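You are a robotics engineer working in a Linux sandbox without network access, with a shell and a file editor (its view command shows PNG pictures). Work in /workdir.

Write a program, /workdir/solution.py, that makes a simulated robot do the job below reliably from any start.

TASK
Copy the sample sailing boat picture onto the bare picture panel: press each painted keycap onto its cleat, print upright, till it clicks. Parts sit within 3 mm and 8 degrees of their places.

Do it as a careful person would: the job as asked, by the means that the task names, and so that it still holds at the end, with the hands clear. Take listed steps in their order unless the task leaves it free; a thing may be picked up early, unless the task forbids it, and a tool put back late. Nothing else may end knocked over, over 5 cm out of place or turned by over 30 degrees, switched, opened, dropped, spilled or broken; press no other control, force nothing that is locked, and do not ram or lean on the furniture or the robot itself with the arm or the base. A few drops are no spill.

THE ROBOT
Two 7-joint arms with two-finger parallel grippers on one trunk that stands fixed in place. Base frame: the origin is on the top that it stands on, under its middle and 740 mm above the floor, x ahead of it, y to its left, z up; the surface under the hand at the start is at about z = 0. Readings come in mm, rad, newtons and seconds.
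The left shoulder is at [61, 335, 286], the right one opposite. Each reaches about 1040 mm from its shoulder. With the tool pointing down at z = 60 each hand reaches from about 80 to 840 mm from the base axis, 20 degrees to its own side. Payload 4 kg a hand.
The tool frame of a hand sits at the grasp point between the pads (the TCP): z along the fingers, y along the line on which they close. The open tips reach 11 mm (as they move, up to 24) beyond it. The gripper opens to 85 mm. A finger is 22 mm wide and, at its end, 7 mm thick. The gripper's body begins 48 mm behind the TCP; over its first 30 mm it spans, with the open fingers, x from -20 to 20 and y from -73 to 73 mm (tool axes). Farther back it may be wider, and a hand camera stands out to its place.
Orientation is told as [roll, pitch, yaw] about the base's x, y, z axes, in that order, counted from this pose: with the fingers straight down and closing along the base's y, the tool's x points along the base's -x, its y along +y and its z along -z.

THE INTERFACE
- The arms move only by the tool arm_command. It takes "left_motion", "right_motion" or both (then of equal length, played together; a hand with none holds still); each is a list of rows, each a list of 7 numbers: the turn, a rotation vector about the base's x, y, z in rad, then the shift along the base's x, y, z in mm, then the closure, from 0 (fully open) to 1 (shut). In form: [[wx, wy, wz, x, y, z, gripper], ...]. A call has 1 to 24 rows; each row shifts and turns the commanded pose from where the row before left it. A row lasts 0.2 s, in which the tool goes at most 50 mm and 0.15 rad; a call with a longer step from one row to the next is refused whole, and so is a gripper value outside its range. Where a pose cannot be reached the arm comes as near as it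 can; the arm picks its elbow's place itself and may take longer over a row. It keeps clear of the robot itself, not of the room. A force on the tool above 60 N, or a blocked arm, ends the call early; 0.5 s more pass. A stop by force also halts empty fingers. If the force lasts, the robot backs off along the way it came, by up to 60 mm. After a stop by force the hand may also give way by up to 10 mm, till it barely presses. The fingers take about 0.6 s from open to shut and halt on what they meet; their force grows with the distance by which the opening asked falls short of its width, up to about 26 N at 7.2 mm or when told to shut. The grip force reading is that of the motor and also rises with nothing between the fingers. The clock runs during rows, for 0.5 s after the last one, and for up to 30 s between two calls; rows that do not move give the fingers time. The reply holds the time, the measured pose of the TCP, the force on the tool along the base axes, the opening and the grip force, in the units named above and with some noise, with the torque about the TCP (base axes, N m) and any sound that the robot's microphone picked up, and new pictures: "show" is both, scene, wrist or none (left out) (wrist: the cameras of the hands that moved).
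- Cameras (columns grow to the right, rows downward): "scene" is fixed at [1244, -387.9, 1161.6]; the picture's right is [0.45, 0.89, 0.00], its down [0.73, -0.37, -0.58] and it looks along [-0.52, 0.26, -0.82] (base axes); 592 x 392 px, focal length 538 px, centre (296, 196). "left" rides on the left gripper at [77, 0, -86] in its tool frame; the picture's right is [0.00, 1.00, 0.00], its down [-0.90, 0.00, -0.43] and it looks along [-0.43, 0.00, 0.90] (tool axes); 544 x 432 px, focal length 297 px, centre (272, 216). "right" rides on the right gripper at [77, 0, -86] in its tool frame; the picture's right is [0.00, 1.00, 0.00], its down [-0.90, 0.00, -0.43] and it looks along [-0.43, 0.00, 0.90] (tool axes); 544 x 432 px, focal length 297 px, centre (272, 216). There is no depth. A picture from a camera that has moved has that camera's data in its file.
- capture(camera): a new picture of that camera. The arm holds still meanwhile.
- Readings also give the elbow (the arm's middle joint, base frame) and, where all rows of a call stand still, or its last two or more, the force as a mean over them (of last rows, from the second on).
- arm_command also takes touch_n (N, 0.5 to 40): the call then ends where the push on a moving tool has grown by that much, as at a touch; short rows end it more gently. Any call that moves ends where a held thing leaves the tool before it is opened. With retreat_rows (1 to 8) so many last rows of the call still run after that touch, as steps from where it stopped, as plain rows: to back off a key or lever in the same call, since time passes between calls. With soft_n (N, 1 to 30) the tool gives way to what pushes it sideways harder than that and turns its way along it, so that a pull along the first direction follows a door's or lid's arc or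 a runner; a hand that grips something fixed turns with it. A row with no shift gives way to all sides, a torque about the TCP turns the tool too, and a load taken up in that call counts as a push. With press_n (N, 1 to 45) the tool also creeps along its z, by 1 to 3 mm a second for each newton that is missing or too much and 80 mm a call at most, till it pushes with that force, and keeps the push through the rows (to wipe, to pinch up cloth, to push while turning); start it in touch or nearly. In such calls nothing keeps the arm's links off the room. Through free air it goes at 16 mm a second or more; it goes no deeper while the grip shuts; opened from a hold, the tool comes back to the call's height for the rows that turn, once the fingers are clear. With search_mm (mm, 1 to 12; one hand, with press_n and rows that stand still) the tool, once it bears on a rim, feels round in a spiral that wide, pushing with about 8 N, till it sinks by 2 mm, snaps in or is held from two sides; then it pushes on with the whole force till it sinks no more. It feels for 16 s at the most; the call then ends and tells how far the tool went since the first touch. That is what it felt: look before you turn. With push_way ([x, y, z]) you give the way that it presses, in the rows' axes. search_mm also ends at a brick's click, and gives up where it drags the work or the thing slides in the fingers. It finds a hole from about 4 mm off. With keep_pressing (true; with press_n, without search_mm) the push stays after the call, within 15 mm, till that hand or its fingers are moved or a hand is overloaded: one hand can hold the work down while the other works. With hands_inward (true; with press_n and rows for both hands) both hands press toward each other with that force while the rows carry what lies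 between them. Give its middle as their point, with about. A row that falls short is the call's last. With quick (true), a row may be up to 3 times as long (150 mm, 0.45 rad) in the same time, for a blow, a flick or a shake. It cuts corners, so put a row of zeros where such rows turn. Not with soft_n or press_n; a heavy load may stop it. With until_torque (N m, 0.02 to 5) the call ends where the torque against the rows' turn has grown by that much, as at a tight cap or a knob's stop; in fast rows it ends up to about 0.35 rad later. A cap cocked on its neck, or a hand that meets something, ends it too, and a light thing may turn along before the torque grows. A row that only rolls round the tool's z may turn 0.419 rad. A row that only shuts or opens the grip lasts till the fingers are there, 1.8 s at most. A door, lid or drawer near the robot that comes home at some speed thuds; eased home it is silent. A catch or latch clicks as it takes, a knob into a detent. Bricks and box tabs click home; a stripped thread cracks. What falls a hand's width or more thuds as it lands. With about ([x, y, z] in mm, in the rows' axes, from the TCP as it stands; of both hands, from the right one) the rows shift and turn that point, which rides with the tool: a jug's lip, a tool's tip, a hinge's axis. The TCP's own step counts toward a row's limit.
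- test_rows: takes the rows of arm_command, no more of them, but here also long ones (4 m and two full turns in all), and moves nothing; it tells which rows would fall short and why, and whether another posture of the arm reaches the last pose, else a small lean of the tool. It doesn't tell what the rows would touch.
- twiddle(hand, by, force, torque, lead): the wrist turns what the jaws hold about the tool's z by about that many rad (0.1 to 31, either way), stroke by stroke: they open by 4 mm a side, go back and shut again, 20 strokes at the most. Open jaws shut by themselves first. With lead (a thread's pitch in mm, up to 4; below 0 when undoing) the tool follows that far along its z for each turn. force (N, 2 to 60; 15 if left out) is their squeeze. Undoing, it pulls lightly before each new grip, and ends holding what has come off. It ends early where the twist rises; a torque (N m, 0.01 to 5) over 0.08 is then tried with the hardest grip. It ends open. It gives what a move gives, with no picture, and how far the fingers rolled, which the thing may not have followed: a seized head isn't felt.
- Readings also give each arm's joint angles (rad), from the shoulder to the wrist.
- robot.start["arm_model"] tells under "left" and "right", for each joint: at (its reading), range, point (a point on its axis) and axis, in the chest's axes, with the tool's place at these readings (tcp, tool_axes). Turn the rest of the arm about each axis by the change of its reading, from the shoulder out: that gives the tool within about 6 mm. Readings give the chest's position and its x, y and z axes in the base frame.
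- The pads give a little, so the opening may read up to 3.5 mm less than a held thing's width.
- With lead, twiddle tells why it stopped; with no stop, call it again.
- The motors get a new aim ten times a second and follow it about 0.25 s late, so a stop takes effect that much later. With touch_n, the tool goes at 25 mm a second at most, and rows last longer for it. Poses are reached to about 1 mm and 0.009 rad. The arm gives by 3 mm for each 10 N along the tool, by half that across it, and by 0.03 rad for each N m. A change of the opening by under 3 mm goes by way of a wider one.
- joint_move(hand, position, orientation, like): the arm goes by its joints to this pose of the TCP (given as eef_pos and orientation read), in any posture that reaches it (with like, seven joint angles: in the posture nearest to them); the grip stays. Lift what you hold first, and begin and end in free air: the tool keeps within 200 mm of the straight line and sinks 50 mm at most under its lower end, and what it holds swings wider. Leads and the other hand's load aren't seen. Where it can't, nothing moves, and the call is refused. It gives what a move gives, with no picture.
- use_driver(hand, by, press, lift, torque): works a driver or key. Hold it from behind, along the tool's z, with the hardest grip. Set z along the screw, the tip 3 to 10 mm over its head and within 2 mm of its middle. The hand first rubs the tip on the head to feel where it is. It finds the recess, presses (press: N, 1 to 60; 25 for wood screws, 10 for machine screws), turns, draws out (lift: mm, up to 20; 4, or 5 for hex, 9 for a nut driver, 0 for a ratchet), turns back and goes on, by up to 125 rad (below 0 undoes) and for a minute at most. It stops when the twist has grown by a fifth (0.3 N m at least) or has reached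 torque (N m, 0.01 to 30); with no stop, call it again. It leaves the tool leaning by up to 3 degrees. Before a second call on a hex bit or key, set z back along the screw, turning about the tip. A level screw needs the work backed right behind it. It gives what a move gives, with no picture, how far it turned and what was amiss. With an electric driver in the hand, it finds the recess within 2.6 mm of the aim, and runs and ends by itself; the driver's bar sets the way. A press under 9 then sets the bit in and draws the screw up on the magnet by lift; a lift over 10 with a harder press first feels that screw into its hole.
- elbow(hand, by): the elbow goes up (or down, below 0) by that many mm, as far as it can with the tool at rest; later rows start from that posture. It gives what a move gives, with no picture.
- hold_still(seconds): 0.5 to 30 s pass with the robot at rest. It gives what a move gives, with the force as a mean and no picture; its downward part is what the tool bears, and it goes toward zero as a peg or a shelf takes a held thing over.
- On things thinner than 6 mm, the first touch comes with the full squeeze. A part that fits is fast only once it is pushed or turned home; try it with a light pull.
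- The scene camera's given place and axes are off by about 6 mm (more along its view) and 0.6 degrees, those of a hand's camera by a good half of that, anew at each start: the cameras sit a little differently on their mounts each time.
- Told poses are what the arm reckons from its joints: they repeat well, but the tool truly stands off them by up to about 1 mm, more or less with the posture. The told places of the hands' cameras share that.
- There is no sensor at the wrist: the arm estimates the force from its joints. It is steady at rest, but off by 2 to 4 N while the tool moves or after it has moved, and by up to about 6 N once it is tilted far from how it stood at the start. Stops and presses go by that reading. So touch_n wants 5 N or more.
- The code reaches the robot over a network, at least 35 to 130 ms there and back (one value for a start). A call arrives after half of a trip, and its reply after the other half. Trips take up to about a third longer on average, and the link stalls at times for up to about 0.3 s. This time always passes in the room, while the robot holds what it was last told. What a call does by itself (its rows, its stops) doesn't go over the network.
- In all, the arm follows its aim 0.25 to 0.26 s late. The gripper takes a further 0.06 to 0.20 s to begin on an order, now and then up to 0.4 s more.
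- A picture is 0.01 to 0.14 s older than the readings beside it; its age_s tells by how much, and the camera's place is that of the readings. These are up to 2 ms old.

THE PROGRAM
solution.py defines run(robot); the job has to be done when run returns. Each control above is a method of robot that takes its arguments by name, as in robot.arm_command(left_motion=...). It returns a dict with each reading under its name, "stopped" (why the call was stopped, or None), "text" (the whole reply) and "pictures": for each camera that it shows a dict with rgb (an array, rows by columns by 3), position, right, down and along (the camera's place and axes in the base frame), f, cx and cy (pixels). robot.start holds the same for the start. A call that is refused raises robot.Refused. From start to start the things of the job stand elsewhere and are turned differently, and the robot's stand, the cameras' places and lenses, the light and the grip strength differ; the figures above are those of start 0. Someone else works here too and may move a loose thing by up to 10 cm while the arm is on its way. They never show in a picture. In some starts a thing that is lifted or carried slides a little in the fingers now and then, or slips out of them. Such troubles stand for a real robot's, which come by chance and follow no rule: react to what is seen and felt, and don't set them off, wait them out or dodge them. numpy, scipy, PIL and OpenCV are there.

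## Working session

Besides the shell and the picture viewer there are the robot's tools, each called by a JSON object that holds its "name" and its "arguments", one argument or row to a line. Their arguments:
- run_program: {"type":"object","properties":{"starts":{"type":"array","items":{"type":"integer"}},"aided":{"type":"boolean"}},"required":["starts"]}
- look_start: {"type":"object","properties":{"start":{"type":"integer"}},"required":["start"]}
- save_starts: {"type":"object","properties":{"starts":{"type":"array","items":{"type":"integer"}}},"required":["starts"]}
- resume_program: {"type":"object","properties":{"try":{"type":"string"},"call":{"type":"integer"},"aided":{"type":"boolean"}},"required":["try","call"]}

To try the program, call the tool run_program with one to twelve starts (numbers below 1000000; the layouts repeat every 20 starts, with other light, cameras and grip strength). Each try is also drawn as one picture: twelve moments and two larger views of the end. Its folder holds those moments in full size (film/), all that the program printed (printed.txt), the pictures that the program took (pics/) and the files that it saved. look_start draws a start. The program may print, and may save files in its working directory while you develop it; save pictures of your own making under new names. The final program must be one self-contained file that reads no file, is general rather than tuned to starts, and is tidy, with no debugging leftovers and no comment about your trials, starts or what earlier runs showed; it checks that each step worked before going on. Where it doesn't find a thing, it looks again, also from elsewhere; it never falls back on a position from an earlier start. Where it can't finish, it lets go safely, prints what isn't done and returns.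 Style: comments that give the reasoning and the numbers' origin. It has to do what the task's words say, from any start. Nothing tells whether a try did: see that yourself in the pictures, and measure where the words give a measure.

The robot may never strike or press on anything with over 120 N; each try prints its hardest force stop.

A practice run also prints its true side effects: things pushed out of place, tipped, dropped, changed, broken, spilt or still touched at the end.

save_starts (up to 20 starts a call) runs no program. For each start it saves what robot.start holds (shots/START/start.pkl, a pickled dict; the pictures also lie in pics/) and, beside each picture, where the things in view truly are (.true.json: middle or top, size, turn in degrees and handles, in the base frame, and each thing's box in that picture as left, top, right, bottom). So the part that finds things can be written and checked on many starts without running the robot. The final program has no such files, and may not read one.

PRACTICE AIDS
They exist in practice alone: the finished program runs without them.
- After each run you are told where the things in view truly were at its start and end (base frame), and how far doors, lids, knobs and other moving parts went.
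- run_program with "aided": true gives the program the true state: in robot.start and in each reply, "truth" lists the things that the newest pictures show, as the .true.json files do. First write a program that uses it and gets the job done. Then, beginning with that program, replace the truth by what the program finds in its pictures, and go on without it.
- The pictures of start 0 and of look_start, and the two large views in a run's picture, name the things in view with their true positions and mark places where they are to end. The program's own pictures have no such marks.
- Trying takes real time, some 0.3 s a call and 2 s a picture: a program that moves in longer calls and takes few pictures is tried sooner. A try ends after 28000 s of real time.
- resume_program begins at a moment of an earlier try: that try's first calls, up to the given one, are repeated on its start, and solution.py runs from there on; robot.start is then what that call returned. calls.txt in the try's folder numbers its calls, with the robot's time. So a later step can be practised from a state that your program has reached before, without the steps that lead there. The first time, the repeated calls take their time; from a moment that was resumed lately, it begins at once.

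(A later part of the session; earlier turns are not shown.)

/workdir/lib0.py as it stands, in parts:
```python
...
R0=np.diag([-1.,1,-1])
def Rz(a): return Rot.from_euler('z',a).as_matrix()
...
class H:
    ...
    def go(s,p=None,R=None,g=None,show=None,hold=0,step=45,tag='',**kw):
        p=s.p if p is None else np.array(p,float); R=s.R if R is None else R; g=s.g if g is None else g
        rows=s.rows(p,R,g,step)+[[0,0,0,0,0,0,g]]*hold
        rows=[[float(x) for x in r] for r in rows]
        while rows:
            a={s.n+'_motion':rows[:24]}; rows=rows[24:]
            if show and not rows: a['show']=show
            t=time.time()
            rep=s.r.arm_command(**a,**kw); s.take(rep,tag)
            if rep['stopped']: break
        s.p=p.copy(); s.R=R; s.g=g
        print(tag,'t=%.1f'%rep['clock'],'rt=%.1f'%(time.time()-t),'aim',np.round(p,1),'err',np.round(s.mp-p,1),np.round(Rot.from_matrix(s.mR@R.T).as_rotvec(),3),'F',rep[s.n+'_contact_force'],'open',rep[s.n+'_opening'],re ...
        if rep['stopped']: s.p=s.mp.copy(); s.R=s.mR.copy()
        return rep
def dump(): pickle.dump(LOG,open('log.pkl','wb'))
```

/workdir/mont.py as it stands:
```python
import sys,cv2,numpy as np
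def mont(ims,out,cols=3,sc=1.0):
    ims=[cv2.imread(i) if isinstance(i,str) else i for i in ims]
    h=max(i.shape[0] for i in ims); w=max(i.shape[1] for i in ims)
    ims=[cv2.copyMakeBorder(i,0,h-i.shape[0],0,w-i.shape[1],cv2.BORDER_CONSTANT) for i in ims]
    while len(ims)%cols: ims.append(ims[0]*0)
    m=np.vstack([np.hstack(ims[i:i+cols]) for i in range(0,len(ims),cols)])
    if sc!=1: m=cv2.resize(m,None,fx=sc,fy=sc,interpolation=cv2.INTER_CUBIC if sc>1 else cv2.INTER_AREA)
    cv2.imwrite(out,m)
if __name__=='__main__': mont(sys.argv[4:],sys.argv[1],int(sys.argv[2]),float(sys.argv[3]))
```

View /workdir/pics/a.png

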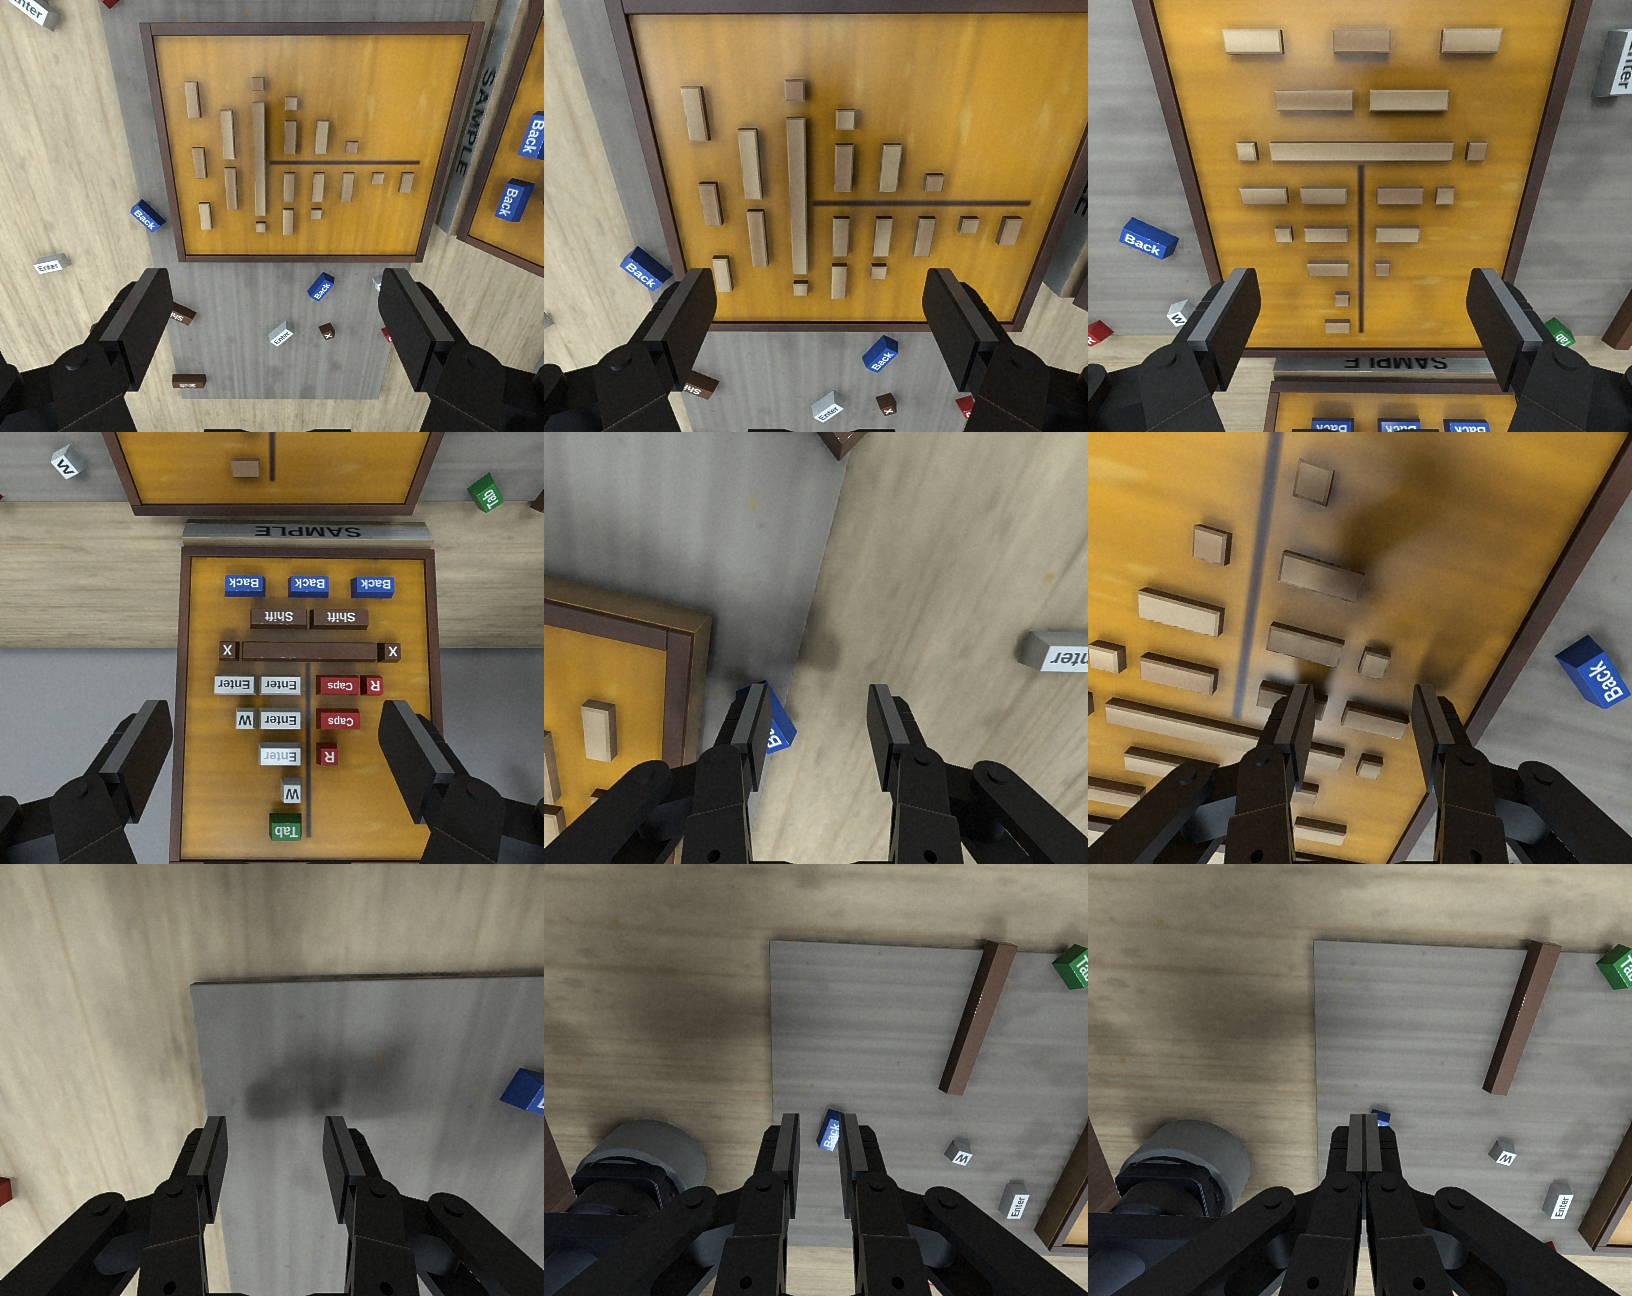

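```bash
cd /workdir; cat > rect.py <<'E'
import pickle,numpy as np,cv2
from mont import mont
def proj(p,P):
    d=P-p['position']; z=d@p['along']
    return np.stack([p['cx']+p['f']*(d@p['right'])/z,p['cy']+p['f']*(d@p['down'])/z],-1)
def rect(p,o,ux,uy,w,h,s):
    X,Y=np.meshgrid((np.arange(w*s)+.5)/s-w/2,h/2-(np.arange(h*s)+.5)/s)
    P=np.array(o)+X[...,None]*np.array(ux)+Y[...,None]*np.array(uy)
    uv=proj(p,P).astype(np.float32)-.5
    return cv2.remap(p['rgb'],uv[...,0],uv[...,1],cv2.INTER_CUBIC)[...,::-1].copy()
if __name__=='__main__':
    L=pickle.load(open('runs/003_start0/log.pkl','rb'))
    P=[r['pictures']['right'] for t,n,r in L if t=='panel']
    ims=[]
    for p in (P[2],P[4]):
        im=rect(p,[520,70,38],[1,0,0],[0,1,0],250,300,3)
        for k in range(-120,121,20):
            cv2.putText(im,str(k),(int((k+125)*3)-10,12),0,.35,(255,255,255)); cv2.line(im,(int((k+125)*3),14),(int((k+125)*3),24),(255,255,255))
        for k in range(-140,141,20):
            cv2.putText(im,str(k),(0,int((150-k)*3)+3),0,.35,(255,255,255))
        ims.append(im)
    mont(ims,'pics/a.png',2)
    for t,n,r in L:
        if t=='sample': print(r['truth'])
    for t,n,r in L:
        for k in r:
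            if 'reach' in k: print(k,r[k])
E
python3 rect.py | cut -c1-1500
```

```text
[{'name': 'bare picture panel', 'centre': [520.0, 70.0, 23.0], 'size': [230.0, 276.0, 28.0], 'yaw': 0.0, 'tilt': 0, 'foot_top_z': [9.0, 37.0]}, {'name': 'wide painted keycap', 'centre': [587.0, -102.0, 16.0], 'size': [37.0, 18.0, 13.0], 'yaw': 38.0, 'tilt': 0, 'foot_top_z': [9.0, 22.0]}, {'name': 'wide painted keycap', 'centre': [174.0, 55.0, 16.0], 'size': [37.0, 18.0, 13.0], 'yaw': 75.0, 'tilt': 0, 'foot_top_z': [9.0, 22.0]}, {'name': 'wide painted keycap', 'centre': [686.0, 100.0, 16.0], 'size': [37.0, 18.0, 13.0], 'yaw': 149.0, 'tilt': 0, 'foot_top_z': [9.0, 22.0]}, {'name': 'long painted keycap', 'centre': [867.0, -90.0, 16.0], 'size': [51.0, 18.0, 13.0], 'yaw': -90.0, 'tilt': 0, 'foot_top_z': [9.0, 22.0]}, {'name': 'long painted keycap', 'centre': [727.0, -90.0, 16.0], 'size': [51.0, 18.0, 13.0], 'yaw': -123.0, 'tilt': 0, 'foot_top_z': [9.0, 22.0]}, {'name': 'painted space bar', 'centre': [277.0, 157.0, 16.0], 'size': [118.0, 18.0, 13.0], 'yaw': -95.0, 'tilt': 0, 'foot_top_z': [9.0, 22.0]}, {'name': 'square painted keycap', 'centre': [763.0, 114.0, 16.0], 'size': [18.0, 18.0, 13.0], 'yaw': 27.0, 'tilt': 0, 'foot_top_z': [9.0, 22.0]}, {'name': 'square painted keycap', 'centre': [770.0, -209.0, 7.0], 'size': [18.0, 18.0, 13.0], 'yaw': 28.0, 'tilt': 0, 'foot_top_z': [0.0, 13.0]}, {'name': 'wide painted keycap', 'centre': [389.0, -169.0, 7.0], 'size': [37.0, 18.0, 13.0], 'yaw': 50.0, 'tilt': 0, 'foot_top_z': [0.0, 13.0]}, {'name': 'wide painted keycap', 'centre': [767.0, 51
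right hand out of reach, approached as far as the arm can row 7 (row 7: joint 4 at its end (1 is at the shoulder); short by 10.0 mm and 0.052 rad)
right hand out of reach, approached as far as the arm can row 8 (row 8: joint 4 at its end (1 is at the shoulder); short by 12.0 mm and 0.14 rad)
right hand out of reach, approached as far as the arm can row 3 (row 3: joint 4 at its end (1 is at the shoulder); short by 8.0 mm and 0.017 rad)
right hand out of reach, approached as far as the arm can row 1 (row 1: joint 4 at its end (1 is at the shoulder); short by 24.0 mm and 0.0 rad)
```

View /workdir/pics/a.png

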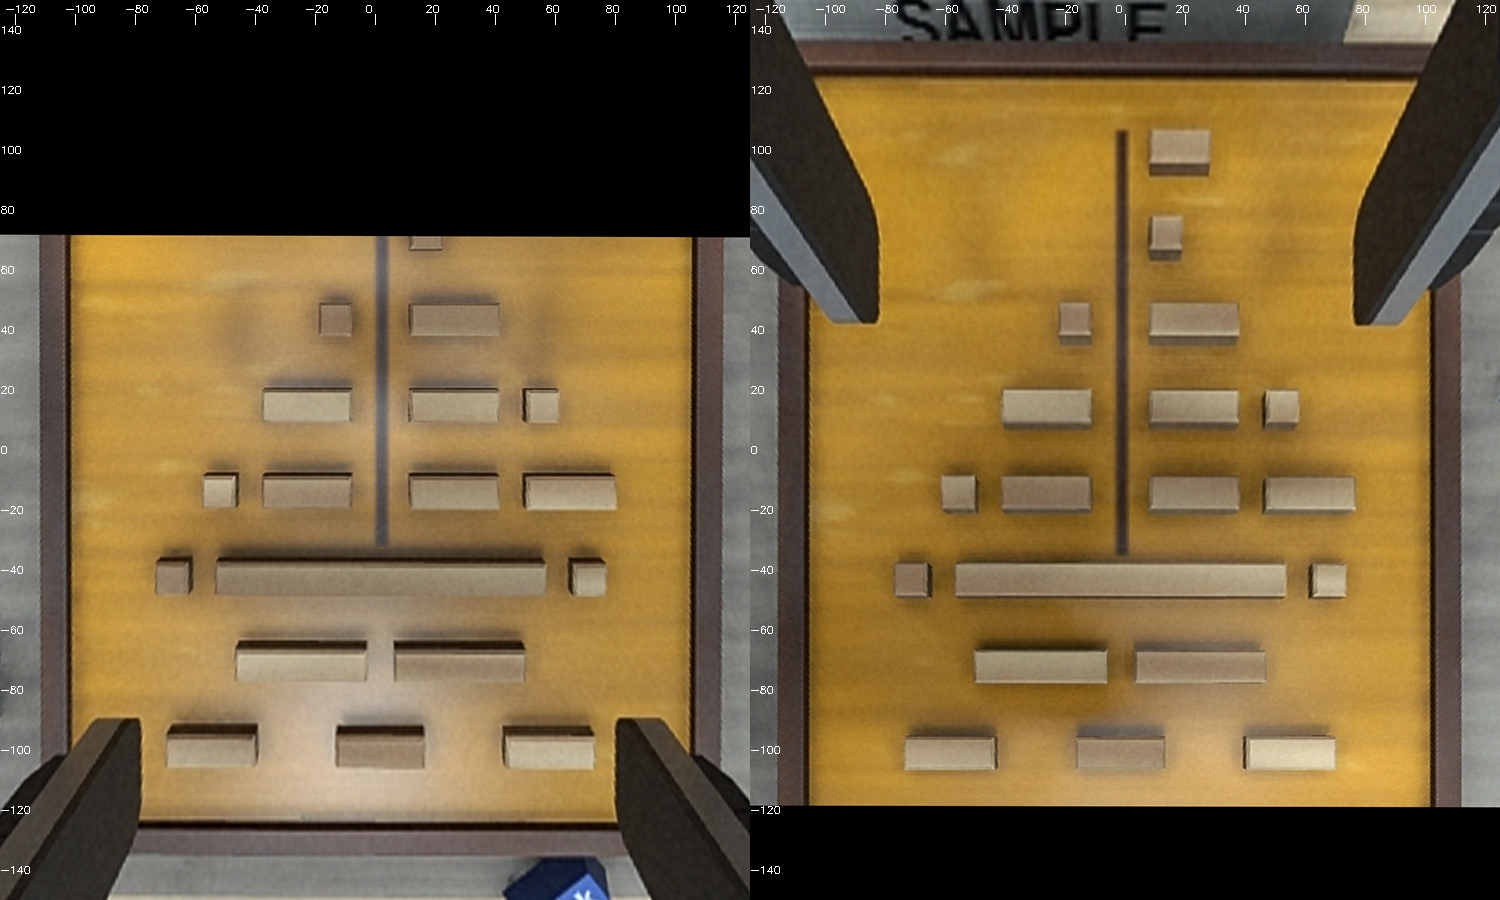

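```bash
cd /workdir; cat > kin0.py <<'E'
import pickle,numpy as np
from lib0 import *
L=pickle.load(open('runs/003_start0/log.pkl','rb'))
st=pickle.load(open('shots/0/start.pkl','rb'))
def axang(a,t):
    K=np.array([[0,-a[2],a[1]],[a[2],0,-a[0]],[-a[1],a[0],0]]); return np.eye(3)+np.sin(t)*K+(1-np.cos(t))*K@K
def fk(m,q):
    R=np.eye(3); t=np.array([0,0,285.8]); P=[];A=[]
    for a,p,d in zip(m['axis'],m['point'],np.array(q)-m['at']):
        a=np.array(a)/np.linalg.norm(a);p=np.array(p)
        P.append(R@p+t);A.append(R@a); r=axang(a,d); t=t+R@(p-r@p); R=R@r
    return R@m['tcp']+t,R@np.array(m['tool_axes']).T,np.array(P),np.array(A)
def ik(m,q,p,R,W=np.ones(7)):
    q=np.array(q,float); p0,R_0,_,_=fk(m,q); w=Rot.from_matrix(R@R_0.T).as_rotvec()
    for s in list(np.linspace(0,1,21)[1:])+[1,1]:
        pt=p0+s*(p-p0); Rt=Rot.from_rotvec(w*s).as_matrix()@R_0
        a,b,P,A=fk(m,q); J=np.vstack([np.cross(A,a-P).T/1000,A.T]); e=np.r_[(pt-a)/1000,Rot.from_matrix(Rt@b.T).as_rotvec()]
        q+=W*(J.T@np.linalg.solve((J*W)@J.T+1e-5*np.eye(6),e))
    return q
if __name__=='__main__':
  m=st['arm_model']['right']; q=st['right_joint angles']
  np.set_printoptions(precision=2,suppress=True,linewidth=200)
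  for t,n,r in L[3:36]:
    q2=np.array(r['right_joint angles']); p=np.array(r['right_eef_pos']); R=Rot.from_euler('xyz',r['right_orientation']).as_matrix()@R0
    print(fk(m,q2)[0]-p,q2-q,ik(m,q,p,R)-q2); q=q2
E
python3 kin0.py
```

```text
[ 0.17 -0.27  0.58] [ 0.9   0.39  0.19 -0.66  0.16  0.25 -0.48] [-0.    0.   -0.01 -0.    0.01  0.   -0.  ]
[0.3  0.38 0.13] [-0.02  0.09  0.04  0.18  0.05 -0.24 -0.06] [-0.    0.   -0.01  0.    0.01  0.   -0.  ]
[-0.27  0.53  0.19] [ 0.14 -0.1   0.36  0.03 -0.31 -0.09 -1.37] [-0.    0.   -0.01  0.    0.01 -0.   -0.  ]
[ 0.16  0.12 -0.37] [ 0.2  -0.03  0.39 -0.01 -0.31 -0.02 -1.37] [-0. -0. -0. -0.  0.  0. -0.]
[ 0.05 -0.77 -0.44] [ 0.2   0.05  0.38 -0.05 -0.31  0.06 -1.41] [ 0.  0.  0. -0. -0.  0.  0.]
[-0.05  0.25  0.23] [-0.12 -0.12 -0.2  -0.01 -0.3  -0.15  0.12] [ 0. -0.  0.  0. -0. -0.  0.]
[-0.05 -0.1  -0.07] [-0.06  0.07 -0.15  0.07  0.58  0.09  1.3 ] [ 0.   -0.    0.01  0.   -0.   -0.    0.  ]
[ 0.02  0.02 -0.27] [-0.1   0.53 -0.14 -1.17  0.13  0.63  0.94] [-0.  0. -0. -0.  0.  0.  0.]
[ 0.2  -0.46 -0.06] [-0.01 -0.06  0.    0.23 -0.   -0.17 -0.01] [-0.   -0.01 -0.01  0.01  0.01 -0.01  0.  ]
[-0.02  0.84  0.59] [ 0.01  0.    0.09 -0.01 -0.09  0.01 -1.16] [-0.    0.   -0.    0.    0.01 -0.   -0.  ]
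[-0.51  0.55 -0.09] [ 0.    0.01  0.    0.11  0.   -0.12  0.  ] [-0. -0. -0.  0.  0. -0.  0.]
[-0.44  0.91 -0.36] [ 0.   -0.01  0.   -0.1  -0.    0.12  0.  ] [-0. -0.  0.  0.  0.  0. -0.]
[-0.42 -0.29 -0.13] [-0.48 -0.41 -0.03  0.91  0.02 -0.5   0.46] [-0.    0.   -0.01 -0.    0.01 -0.   -0.  ]
[ 0.27  0.61 -0.26] [-0.01  0.08 -0.02  0.04  0.02 -0.12 -0.02] [ 0.01 -0.    0.02  0.   -0.02 -0.    0.01]
[ 0.13 -1.07  0.26] [-0.   -0.08  0.   -0.04 -0.    0.12  0.  ] [-0.  0. -0. -0.  0. -0. -0.]
[-0.25  0.11  0.35] [ 0.16 -0.02 -0.11  0.05  0.1  -0.02  0.23] [-0.  0. -0.  0.  0. -0. -0.]
[0.02 0.98 0.04] [ 0.    0.07  0.01  0.04  0.01 -0.11 -0.01] [-0. -0. -0.  0.  0.  0. -0.]
[ 0.35 -0.59  0.68] [-0.01 -0.07 -0.01 -0.03 -0.01  0.1   0.01] [-0.  0. -0.  0.  0. -0. -0.]
[ 0.69 -0.39  0.07] [ 0.19  0.18 -0.33 -0.31  0.3   0.2   1.18] [-0.    0.   -0.01 -0.    0.01  0.   -0.  ]
[-0.26  1.18 -0.24] [-0.    0.06 -0.01  0.02  0.03 -0.06 -0.02] [ 0.01 -0.01  0.02  0.   -0.02 -0.01  0.01]
[ 0.11 -0.06  0.2 ] [ 0.   -0.05 -0.01 -0.03 -0.02  0.07  0.01] [-0. -0. -0.  0.  0. -0. -0.]
[-0.46  0.48 -0.6 ] [-0.06  0.11  0.04 -0.29 -0.03  0.14  0.03] [-0.   -0.   -0.01  0.    0.01 -0.   -0.  ]
[0.41 0.12 0.8 ] [-0.01  0.04  0.01  0.05  0.01 -0.09 -0.01] [-0.  0. -0.  0.  0. -0. -0.]
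[ 0.01 -0.16 -0.1 ] [ 0.01 -0.04 -0.   -0.05 -0.01  0.08  0.01] [-0. -0. -0.  0.  0. -0. -0.]
[ 0.38 -0.7  -0.44] [ 0.2   0.23  0.16 -0.58 -0.11  0.29 -0.93] [-0.   -0.   -0.02  0.01  0.02 -0.   -0.  ]
[ 0.57 -0.45  0.36] [-0.03 -0.03 -0.01  0.23  0.   -0.18 -0.04] [ 0.    0.    0.01 -0.   -0.    0.    0.  ]
[ 0.02 -0.01 -0.65] [ 0.03  0.02  0.01 -0.2  -0.01  0.16  0.03] [-0.   -0.   -0.01  0.    0.01 -0.   -0.  ]
[ 0.07 -0.2  -0.17] [-0.22 -0.86 -0.67  2.22  0.4  -1.02  1.16] [-0.02  0.02 -0.03 -0.    0.03  0.02 -0.03]
[-0.04 -0.29  0.08] [ 0.16  0.1   0.2   0.05  0.22 -0.15 -0.19] [ 0.01 -0.    0.01 -0.   -0.01 -0.01  0.01]
[ 0.14 -0.77 -0.2 ] [-0.16 -0.1  -0.2  -0.05 -0.21  0.15  0.18] [ 0. -0.  0. -0.  0.  0. -0.]
[0.16 0.41 0.13] [-0.56  0.2  -0.54  0.23  0.29  0.21 -0.08] [ 0.1  -0.3   0.36  0.   -0.28 -0.31  0.43]
[0.17 0.39 0.36] [ 0.02  0.03  0.   -0.    0.02  0.03 -0.03] [ 0.   -0.02  0.02  0.   -0.01 -0.03  0.02]
[ 0.26 -0.33 -0.38] [-0.2  -0.05 -0.28 -0.1  -0.25  0.17  0.19] [ 0.01  0.01 -0.01 -0.    0.    0.01 -0.01]
```

```bash
cd /workdir
sed -i "s/,'q',rep\[s.n+'_joint angles'\]//; s/if not k.startswith(('left_','right_','chest'))/if not k.startswith(('left_','right_','chest','left joints','right joints'))/" lib0.py
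cat lib0.py > solution.py; cat >> solution.py <<'E'
def run(robot):
    try:
        h=H(robot,'right'); l=H(robot,'left')
        l.go([330,330,330],tag='park')
        U=19.05
        def sync():
            h.go([h.p[0],h.p[1],110],hold=4); h.p=h.mp.copy(); h.R=h.mR.copy()
        h.go([480,-250,35],R0,g=0.8,hold=2)
        for z in (26,25,24,23,22,21): h.go([480,-250,z],hold=2,tag='tip')
        sync()
        for (x,y,z,a),(cx,k),off,deep in [((587,-102,9,38),(3,0),(0,0),3),((389,-169,0,50),(1.3,3),(1.5,0),3),((308,-159,0,179),(-1.3,4),(0,1.5),5),((727,-90,9,-123),(1.375,1),(0,3),5)]:
            flip=0
            if a>0: a-=180; flip=-3.1415
            h.go([x,y,110],Rz(np.radians(a))@R0,g=0.62)
            h.go([x,y,z+24+25],hold=2,show='wrist',tag='hover')
            h.go([x,y,z+24+deep],hold=1,show='wrist',tag='down')
            h.go(g=1.0,hold=1,show='wrist',tag='grip')
            h.go([x,y,110],show='wrist',tag='lift')
            X,Y=520+cx*U+off[0],70+(k-3.5)*1.5*U+off[1]
            h.go([X,Y,110],Rz(flip)@R0)
            h.go([X,Y,45+24+deep],hold=2,show='wrist',tag='over')
            for zz in np.arange(40,22,-1.5):
                r=h.go([X,Y,zz+24+deep],hold=2,tag='press %.1f'%zz)
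                if 'sound' in r['text'] or 'click' in r['text']: print('  TEXT',[t for t in r['text'].split('\n') if 'sound' in t or 'click' in t])
                if r['right_contact_force'][2]>25 or r['stopped']: break
            h.go(show='wrist',hold=1,tag='pressed')
            h.go([X,Y,h.mp[2]],hold=1,tag='ease')
            h.go(g=0.72,hold=1,show='wrist',tag='open')
            h.go([X,Y,110],hold=1,show='wrist',tag='up')
    finally: dump()
E
```

```text
(no output)
```

{"name": "run_program", "arguments": {
  "starts": [0],
  "aided": true
}}

```text
start 0: the program ran to its end; ended at 142 s after 101 calls; force stops 0; side effects: none; picture: runs/004_start0/film.png
truly, at the start (base frame, mm): bare picture panel middle [520.0, 70.0, 23.0], turned 0.0 degrees; wide painted keycap middle [587.0, -102.0, 16.0], turned 38.0 degrees; wide painted keycap middle [174.0, 55.0, 16.0], turned 75.0 degrees; wide painted keycap middle [686.0, 100.0, 16.0], turned 149.0 degrees; long painted keycap middle [867.0, -90.0, 16.0], turned -90.0 degrees; long painted keycap middle [727.0, -90.0, 16.0], turned -123.0 degrees; painted space bar middle [277.0, 157.0, 16.0], turned -95.0 degrees; square painted keycap middle [763.0, 114.0, 16.0], turned 27.0 degrees; square painted keycap middle [770.0, -209.0, 7.0], turned 28.0 degrees; wide painted keycap middle [389.0, -169.0, 7.0], turned 50.0 degrees; wide painted keycap middle [767.0, 51.0, 16.0], turned 139.0 degrees; wide painted keycap middle [308.0, -159.0, 7.0], turned 179.0 degrees; square painted keycap middle [767.0, 201.0, 16.0], turned -153.0 degrees; wide painted keycap middle [365.0, -21.0, 16.0], turned 93.0 degrees; square painted keycap middle [295.0, 36.0, 16.0], turned 165.0 degrees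; wide painted keycap middle [234.0, -257.0, 7.0], turned 73.0 degrees
truly, at the end (base frame, mm): bare picture panel middle [519.0, 70.0, 23.0], turned 0.0 degrees; wide painted keycap middle [576.0, -31.0, 38.0], turned 1.0 degrees; wide painted keycap middle [174.0, 55.0, 16.0], turned 75.0 degrees; wide painted keycap middle [686.0, 100.0, 16.0], turned 149.0 degrees; long painted keycap middle [867.0, -90.0, 16.0], turned -90.0 degrees; long painted keycap middle [546.0, -2.0, 39.0], turned 0.0 degrees; painted space bar middle [277.0, 157.0, 16.0], turned -95.0 degrees; square painted keycap middle [763.0, 114.0, 16.0], turned 27.0 degrees; square painted keycap middle [770.0, -209.0, 7.0], turned 28.0 degrees; wide painted keycap middle [544.0, 56.0, 39.0], turned 0.0 degrees; wide painted keycap middle [767.0, 51.0, 16.0], turned 139.0 degrees; wide painted keycap middle [494.0, 85.0, 38.0], turned 0.0 degrees; square painted keycap middle [767.0, 201.0, 16.0], turned -153.0 degrees; wide painted keycap middle [365.0, -21.0, 16.0], turned 93.0 degrees; square painted keycap middle [295.0, 36.0, 16.0], turned 165.0 degrees; wide painted keycap middle [234.0, -257.0, 7.0], turned 73.0 degrees
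n 16.0 25.8   {}
lift t=118.2 rt=1.8 aim [727. -90. 110.] err [-1.  -1.4 -0.4] [-0.002  0.    -0.002] F [0.2, 0.0, 1.7] open 16.0 25.9   {}
 t=122.0 rt=3.7 aim [546.2   1.6 110. ] err [-0.9 -0.9  0. ] [ 0.    -0.002  0.005] F [2.0, -2.1, 2.6] open 16.0 26.3   {}
over t=123.2 rt=2.3 aim [546.2   1.6  74. ] err [-1.1 -1.4 -0.7] [ 0.    -0.002  0.002] F [1.7, -0.1, 2.6] open 16.0 25.7   {}
press 40.0 t=124.5 rt=1.1 aim [546.2   1.6  69. ] err [-1.3 -1.3 -0.1] [ 0.    -0.002  0.002] F [-0.3, -0.2, 1.3] open 16.0 25.9   {}
press 38.5 t=125.7 rt=1.0 aim [546.2   1.6  67.5] err [-1.3 -1.5  0.3] [0.    0.    0.002] F [0.0, -0.5, 2.6] open 16.0 26.0   {}
press 37.0 t=126.9 rt=1.4 aim [546.2   1.6  66. ] err [-1.2 -1.2 -0.1] [0.    0.    0.002] F [-0.9, -1.1, 2.0] open 16.0 25.8   {}
press 35.5 t=128.1 rt=1.5 aim [546.2   1.6  64.5] err [-1.  -1.1  1.3] [ 0.    -0.002  0.002] F [0.0, -1.1, 4.2] open 16.0 25.9   {}
press 34.0 t=129.3 rt=1.9 aim [546.2   1.6  63. ] err [-0.9 -1.   2.6] [ 0.    -0.002  0.002] F [-0.3, -1.0, 5.8] open 16.0 26.1   {}
press 32.5 t=130.5 rt=2.4 aim [546.2   1.6  61.5] err [-0.7 -1.1  4. ] [ 0.    -0.003  0.002] F [-0.8, -0.3, 8.1] open 15.6 25.9   {}
press 31.0 t=131.7 rt=1.9 aim [546.2   1.6  60. ] err [-0.3 -1.2  5.3] [ 0.    -0.003  0.002] F [-1.4, -1.1, 9.6] open 15.6 25.2   {}
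press 29.5 t=132.9 rt=1.9 aim [546.2   1.6  58.5] err [ 0.2 -1.   6.7] [ 0.    -0.003  0.   ] F [-1.8, -1.0, 13.7] open 15.6 25.5   {}
press 28.0 t=134.1 rt=1.9 aim [546.2   1.6  57. ] err [ 0.4 -0.4  8. ] [ 0.    -0.005  0.002] F [-1.8, -1.7, 14.7] open 15.6 26.0   {}
press 26.5 t=135.3 rt=1.9 aim [546.2   1.6  55.5] err [ 0.6 -0.2  9.4] [ 0.002 -0.007  0.001] F [-1.7, -0.8, 16.9] open 15.6 25.7   {}
press 25.0 t=136.5 rt=2.0 aim [546.2   1.6  54. ] err [ 1.1  0.3 10.7] [ 0.002 -0.007  0.   ] F [-1.3, -0.8, 18.4] open 16.0 26.1   {}
press 23.5 t=137.7 rt=2.6 aim [546.2   1.6  52.5] err [ 1.4  0.7 11.7] [ 0.004 -0.009  0.001] F [-1.4, 0.5, 18.9] open 16.0 25.5   {}
pressed t=138.7 rt=2.6 aim [546.2   1.6  52.5] err [ 1.4  0.7 11.7] [ 0.004 -0.009  0.001] F [-1.3, 0.2, 18.6] open 16.0 25.9   {}
ease t=139.7 rt=1.8 aim [546.2   1.6  64.2] err [-0.5 -0.9  0.4] [ 0.    -0.003  0.002] F [1.6, 1.3, 3.0] open 16.0 25.6   {}
open t=140.9 rt=2.2 aim [546.2   1.6  64.2] err [-0.7 -1.4  0. ] [ 0.    -0.003  0.002] F [0.1, -0.6, 0.8] open 23.9 0.0   {}
up t=142.1 rt=1.7 aim [546.2   1.6 110. ] err [-1.  -1.9 -0.1] [ 0.    -0.003  0.002] F [0.0, 1.5, 0.4] open 23.9 0.0   {}
```

```bash
cd /workdir; head -82 runs/004_start0/printed.txt | sed 's/ t=[0-9.]* rt=[0-9.]*//; s/  */ /g; s/{}//; s/\] \[[-0-9. ]*\] F/] F/' | cut -c1-200; ls runs/004_start0/pics/*.png | xargs -n1 basename | tr '\n' ' '
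```

```text
park aim [330. 330. 330.] err [-0.2 0.1 -0.5] F [1.4, -0.5, 1.3] open 85.1 0.1 
 aim [ 480. -250. 35.] err [-0.9 0.4 -0.3] F [0.2, 0.2, 3.2] open 16.7 0.0 
tip aim [ 480. -250. 26.] err [-0.1 0.2 -0.1] F [0.1, 0.0, 0.6] open 16.7 0.1 
tip aim [ 480. -250. 25.] err [-0.1 0.1 0.2] F [0.8, 0.3, 0.2] open 16.7 0.1 
tip aim [ 480. -250. 24.] err [-0.1 -0.1 0.3] F [0.4, 0.3, -0.3] open 16.3 0.1 
tip aim [ 480. -250. 23.] err [-0.1 0. 1.2] F [-0.3, -0.2, 2.4] open 16.3 0.0 
tip aim [ 480. -250. 22.] err [-0.1 -0.1 2.2] F [-0.5, -1.0, 4.6] open 16.3 0.0 
tip aim [ 480. -250. 21.] err [-0.1 0. 3.2] F [-1.5, -1.8, 7.4] open 16.3 0.0 
 aim [ 480. -250. 110.] err [-0.2 0. 0.5] F [-0.8, 0.5, 0.4] open 16.7 0.0 
 aim [ 587. -102. 110.] err [ 0.7 -0.4 -0.5] F [0.2, -0.3, 1.1] open 32.7 0.1 
hover aim [ 587. -102. 58.] err [ 0.5 -0.7 0. ] F [-0.2, 0.4, 0.8] open 32.7 0.1 
down aim [ 587. -102. 36.] err [ 0.4 -0.8 -0.4] F [-0.5, 0.2, 0.9] open 32.7 0.1 
grip aim [ 587. -102. 36.] err [ 0.8 -0.6 -0.2] F [-0.2, -0.1, 0.5] open 16.3 25.5 
lift aim [ 587. -102. 110.] err [ 0.7 -0.4 0.3] F [0.6, 0.5, -0.7] open 16.3 26.0 
 aim [577.2 -30. 110. ] err [ 0.8 -0.6 -0.2] F [0.7, -1.9, 0.2] open 16.3 26.1 
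over aim [577.2 -30. 72. ] err [ 0.2 -0.9 -0.2] F [0.3, 0.3, 1.5] open 16.3 26.1 
press 40.0 aim [577.2 -30. 67. ] err [ 1. -0.4 0.2] F [0.1, -0.3, 3.0] open 16.3 25.6 
press 38.5 aim [577.2 -30. 65.5] err [ 1. -0.4 -0.2] F [0.2, 1.2, 1.9] open 16.3 25.3 
press 37.0 aim [577.2 -30. 64. ] err [ 0.9 -0.6 0.3] F [0.9, 0.3, 1.8] open 16.3 26.0 
press 35.5 aim [577.2 -30. 62.5] err [ 1.1 -0.4 -0.1] F [0.5, 0.8, 1.5] open 16.3 25.7 
press 34.0 aim [577.2 -30. 61. ] err [ 1.2 -0.8 0.6] F [0.0, 0.1, 2.3] open 16.3 25.9 
press 32.5 aim [577.2 -30. 59.5] err [ 0.9 -1.1 -0.1] F [2.1, -3.2, 3.0] open 16.3 25.8 
press 31.0 aim [577.2 -30. 58. ] err [ 1.2 -1. 1.2] F [0.8, -3.5, 4.6] open 16.3 25.4 
press 29.5 aim [577.2 -30. 56.5] err [ 1.2 -0.9 2.6] F [1.8, -3.8, 5.5] open 16.3 25.6 
press 28.0 aim [577.2 -30. 55. ] err [ 1.2 -1. 4.1] F [-0.2, -4.4, 8.7] open 16.3 25.9 
press 26.5 aim [577.2 -30. 53.5] err [ 1.2 -1.1 5.5] F [1.5, -3.3, 10.6] open 16.3 25.6 
press 25.0 aim [577.2 -30. 52. ] err [ 1.4 -1. 6.8] F [-0.1, -3.4, 13.0] open 16.3 25.8 
press 23.5 aim [577.2 -30. 50.5] err [ 1.2 -1.6 7.6] F [-1.3, -4.1, 12.7] open 16.3 25.6 {'heard': 'snap'}
pressed aim [577.2 -30. 50.5] err [ 1.4 -1.6 7.6] F [-0.9, -3.9, 12.5] open 16.3 25.8 
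ease aim [577.2 -30. 58.1] err [ 1.4 -1.6 0.1] F [3.0, -2.5, 1.6] open 16.3 26.2 
open aim [577.2 -30. 58.1] err [ 0.6 -0.4 0. ] F [-0.4, 1.2, 1.1] open 24.3 0.0 
up aim [577.2 -30. 110. ] err [ 0.6 -0.5 0.4] F [0.7, 0.3, 1.2] open 24.3 0.1 
 aim [ 389. -169. 110.] err [ 0.1 -1.1 0.2] F [0.4, 1.5, 0.3] open 32.3 0.1 
hover aim [ 389. -169. 49.] err [ 0.4 -0.8 0. ] F [-0.4, 0.3, 1.6] open 32.3 0.1 
down aim [ 389. -169. 27.] err [-0.2 -1.1 -0.6] F [1.9, 1.3, 0.0] open 32.3 0.0 
grip aim [ 389. -169. 27.] err [ 0.4 -0.1 0.4] F [1.0, 0.3, 1.3] open 16.3 26.1 
lift aim [ 389. -169. 110.] err [ 0. -0.6 0.4] F [-0.7, 0.6, 0.7] open 16.3 25.6 
 aim [546.3 55.7 110. ] err [ 0.9 -0.1 -0.4] F [0.1, 0.5, 0.6] open 16.3 26.3 
over aim [546.3 55.7 72. ] err [ 0.8 -0.6 -0.5] F [0.8, 0.3, -0.5] open 16.3 26.0 
press 40.0 aim [546.3 55.7 67. ] err [ 1.2 -0.7 -0.2] F [2.2, -0.6, 2.6] open 16.3 25.9 
press 38.5 aim [546.3 55.7 65.5] err [ 1.1 -0.6 0.1] F [1.8, -0.6, 3.9] open 16.3 26.0 
press 37.0 aim [546.3 55.7 64. ] err [ 1.3 -0.5 0.3] F [0.6, -1.4, 4.3] open 16.3 25.7 
press 35.5 aim [546.3 55.7 62.5] err [ 1.5 -0.3 1.6] F [0.4, -1.0, 6.5] open 16.3 25.5 
press 34.0 aim [546.3 55.7 61. ] err [ 1.2 -0.3 3.1] F [0.4, -1.0, 5.9] open 16.3 26.2 
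press 32.5 aim [546.3 55.7 59.5] err [ 1.6 -0.1 4.3] F [-1.2, -0.6, 7.6] open 16.3 25.8 
press 31.0 aim [546.3 55.7 58. ] err [1.9 0.2 5.8] F [0.6, -1.6, 10.0] open 16.3 25.3 
press 29.5 aim [546.3 55.7 56.5] err [1.9 0.2 7.2] F [0.4, -1.5, 11.9] open 16.3 26.0 
press 28.0 aim [546.3 55.7 55. ] err [2.1 0.9 8.7] F [-0.2, -2.4, 14.7] open 16.3 25.7 
press 26.5 aim [546.3 55.7 53.5] err [ 2.6 1.4 10. ] F [0.0, -1.3, 15.9] open 16.3 25.6 
press 25.0 aim [546.3 55.7 52. ] err [ 3.2 1.5 11.3] F [-0.5, -1.8, 17.0] open 16.3 25.9 
press 23.5 aim [546.3 55.7 50.5] err [ 3.7 1.6 12.6] F [-3.2, -2.0, 19.4] open 16.3 26.0 
pressed aim [546.3 55.7 50.5] err [ 3.8 1.6 12.6] F [-2.5, -1.5, 19.7] open 16.3 25.6 
ease aim [546.3 55.7 63.1] err [ 0.5 -0.2 -0.3] F [0.3, -0.4, 1.0] open 16.3 25.8 
open aim [546.3 55.7 63.1] err [ 0.6 -0.1 -0.3] F [0.8, 0.0, 0.3] open 24.3 0.0 
up aim [546.3 55.7 110. ] err [ 0.8 -0.8 -0.3] F [-0.2, 0.2, 0.1] open 24.3 0.1 
 aim [ 308. -159. 110.] err [-0.3 -0.7 0.1] F [-0.2, 0.3, 0.3] open 32.3 0.1 
hover aim [ 308. -159. 49.] err [-0.6 0.3 0. ] F [0.7, 0.8, 0.7] open 32.3 0.0 
down aim [ 308. -159. 29.] err [-0.6 0.1 -0.5] F [0.1, 0.8, 2.4] open 32.3 0.1 
grip aim [ 308. -159. 29.] err [-0.6 0.1 -0.5] F [0.0, 1.2, 1.8] open 16.0 25.4 
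lift aim [ 308. -159. 110.] err [-0.5 -0.3 -0.8] F [0.4, 0.2, 0.6] open 16.0 26.0 
 aim [495.2 85.8 110. ] err [-1.5 -0.7 -0.6] F [1.1, -0.6, 0.5] open 16.0 25.9 
over aim [495.2 85.8 74. ] err [-0.9 -1. -0.6] F [0.1, 1.4, 2.0] open 16.0 25.9 
press 40.0 aim [495.2 85.8 69. ] err [-1. -1.1 -0.4] F [0.5, 0.0, 1.9] open 16.0 25.6 
press 38.5 aim [495.2 85.8 67.5] err [-0.9 -1. 0.1] F [2.4, -0.8, 0.4] open 16.0 25.9 
press 37.0 aim [495.2 85.8 66. ] err [-0.9 -1.1 -0.5] F [1.4, 0.2, 1.7] open 16.0 26.2 
press 35.5 aim [495.2 85.8 64.5] err [-0.6 -0.8 0.4] F [0.4, 1.4, 2.3] open 16.0 25.8 
press 34.0 aim [495.2 85.8 63. ] err [ 0.3 -0.8 0.5] F [1.5, 1.5, 4.3] open 16.0 25.4 
press 32.5 aim [495.2 85.8 61.5] err [ 0.5 -0.6 1.5] F [1.9, 0.7, 4.4] open 16.0 26.0 
press 31.0 aim [495.2 85.8 60. ] err [ 1.2 -1.4 1. ] F [3.0, 0.9, 5.0] open 16.0 25.8 
press 29.5 aim [495.2 85.8 58.5] err [ 1.2 -1.4 2.4] F [3.5, 1.4, 6.5] open 16.0 25.4 
press 28.0 aim [495.2 85.8 57. ] err [ 1.2 -1.3 3.7] F [2.9, 0.0, 9.0] open 16.0 25.6 
press 26.5 aim [495.2 85.8 55.5] err [ 1.2 -1.1 5.1] F [2.6, -1.1, 10.6] open 16.0 26.0 
press 25.0 aim [495.2 85.8 54. ] err [ 1.3 -1. 6.4] F [2.6, -1.7, 11.6] open 16.0 25.9 
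press 23.5 aim [495.2 85.8 52.5] err [ 1.5 -1.2 6.9] F [3.0, -2.2, 12.9] open 16.0 26.1 {'heard': 'snap'}
pressed aim [495.2 85.8 52.5] err [ 1.5 -1.2 6.9] F [3.7, -1.4, 12.4] open 16.0 25.6 
ease aim [495.2 85.8 59.4] err [ 1.1 -1.2 0.2] F [4.1, 0.4, 3.9] open 16.0 25.2 
open aim [495.2 85.8 59.4] err [ 1. -1.2 0.1] F [-1.3, -0.3, 0.3] open 23.6 0.0 
up aim [495.2 85.8 110. ] err [-0.8 -1.2 0.1] F [0.1, -0.2, 0.6] open 23.9 0.0 
 aim [727. -90. 110.] err [-0.6 -1. 0.1] F [0.1, 1.1, 1.0] open 32.7 0.1 
hover aim [727. -90. 58.] err [-0.8 -1.5 -0.3] F [-0.1, -0.2, 0.8] open 32.7 0.1 
down aim [727. -90. 38.] err [-1. -1.3 -0.2] F [-0.5, 2.0, 0.0] open 32.7 0.0 
grip aim [727. -90. 38.] err [-0.9 -1.1 -0.2] F [-1.4, 1.1, -0.7] open 16.0 25.8 
000_left.png 000_right.png 000_scene.png 014_right.png 015_right.png 016_right.png 017_right.png 020_right.png 035_right.png 038_right.png 039_right.png 041_right.png 043_right.png 044_right.png 045_right.png 048_right.png 063_right.png 066_right.png 067_right.png 070_right.png 071_right.png 072_right.png 073_right.png 076_right.png 091_right.png 094_right.png 095_right.png 098_right.png 099_right.png 100_right.png 101_right.png 104_right.png 119_right.png 121_right.png 122_right.png 
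```

```bash
cd /workdir/runs/004_start0/pics; python3 ../../../mont.py /workdir/pics/a.png 3 1 014_right.png 017_right.png 020_right.png 041_right.png 048_right.png 067_right.png 076_right.png 098_right.png 122_right.png
```

```text
(no output)
```

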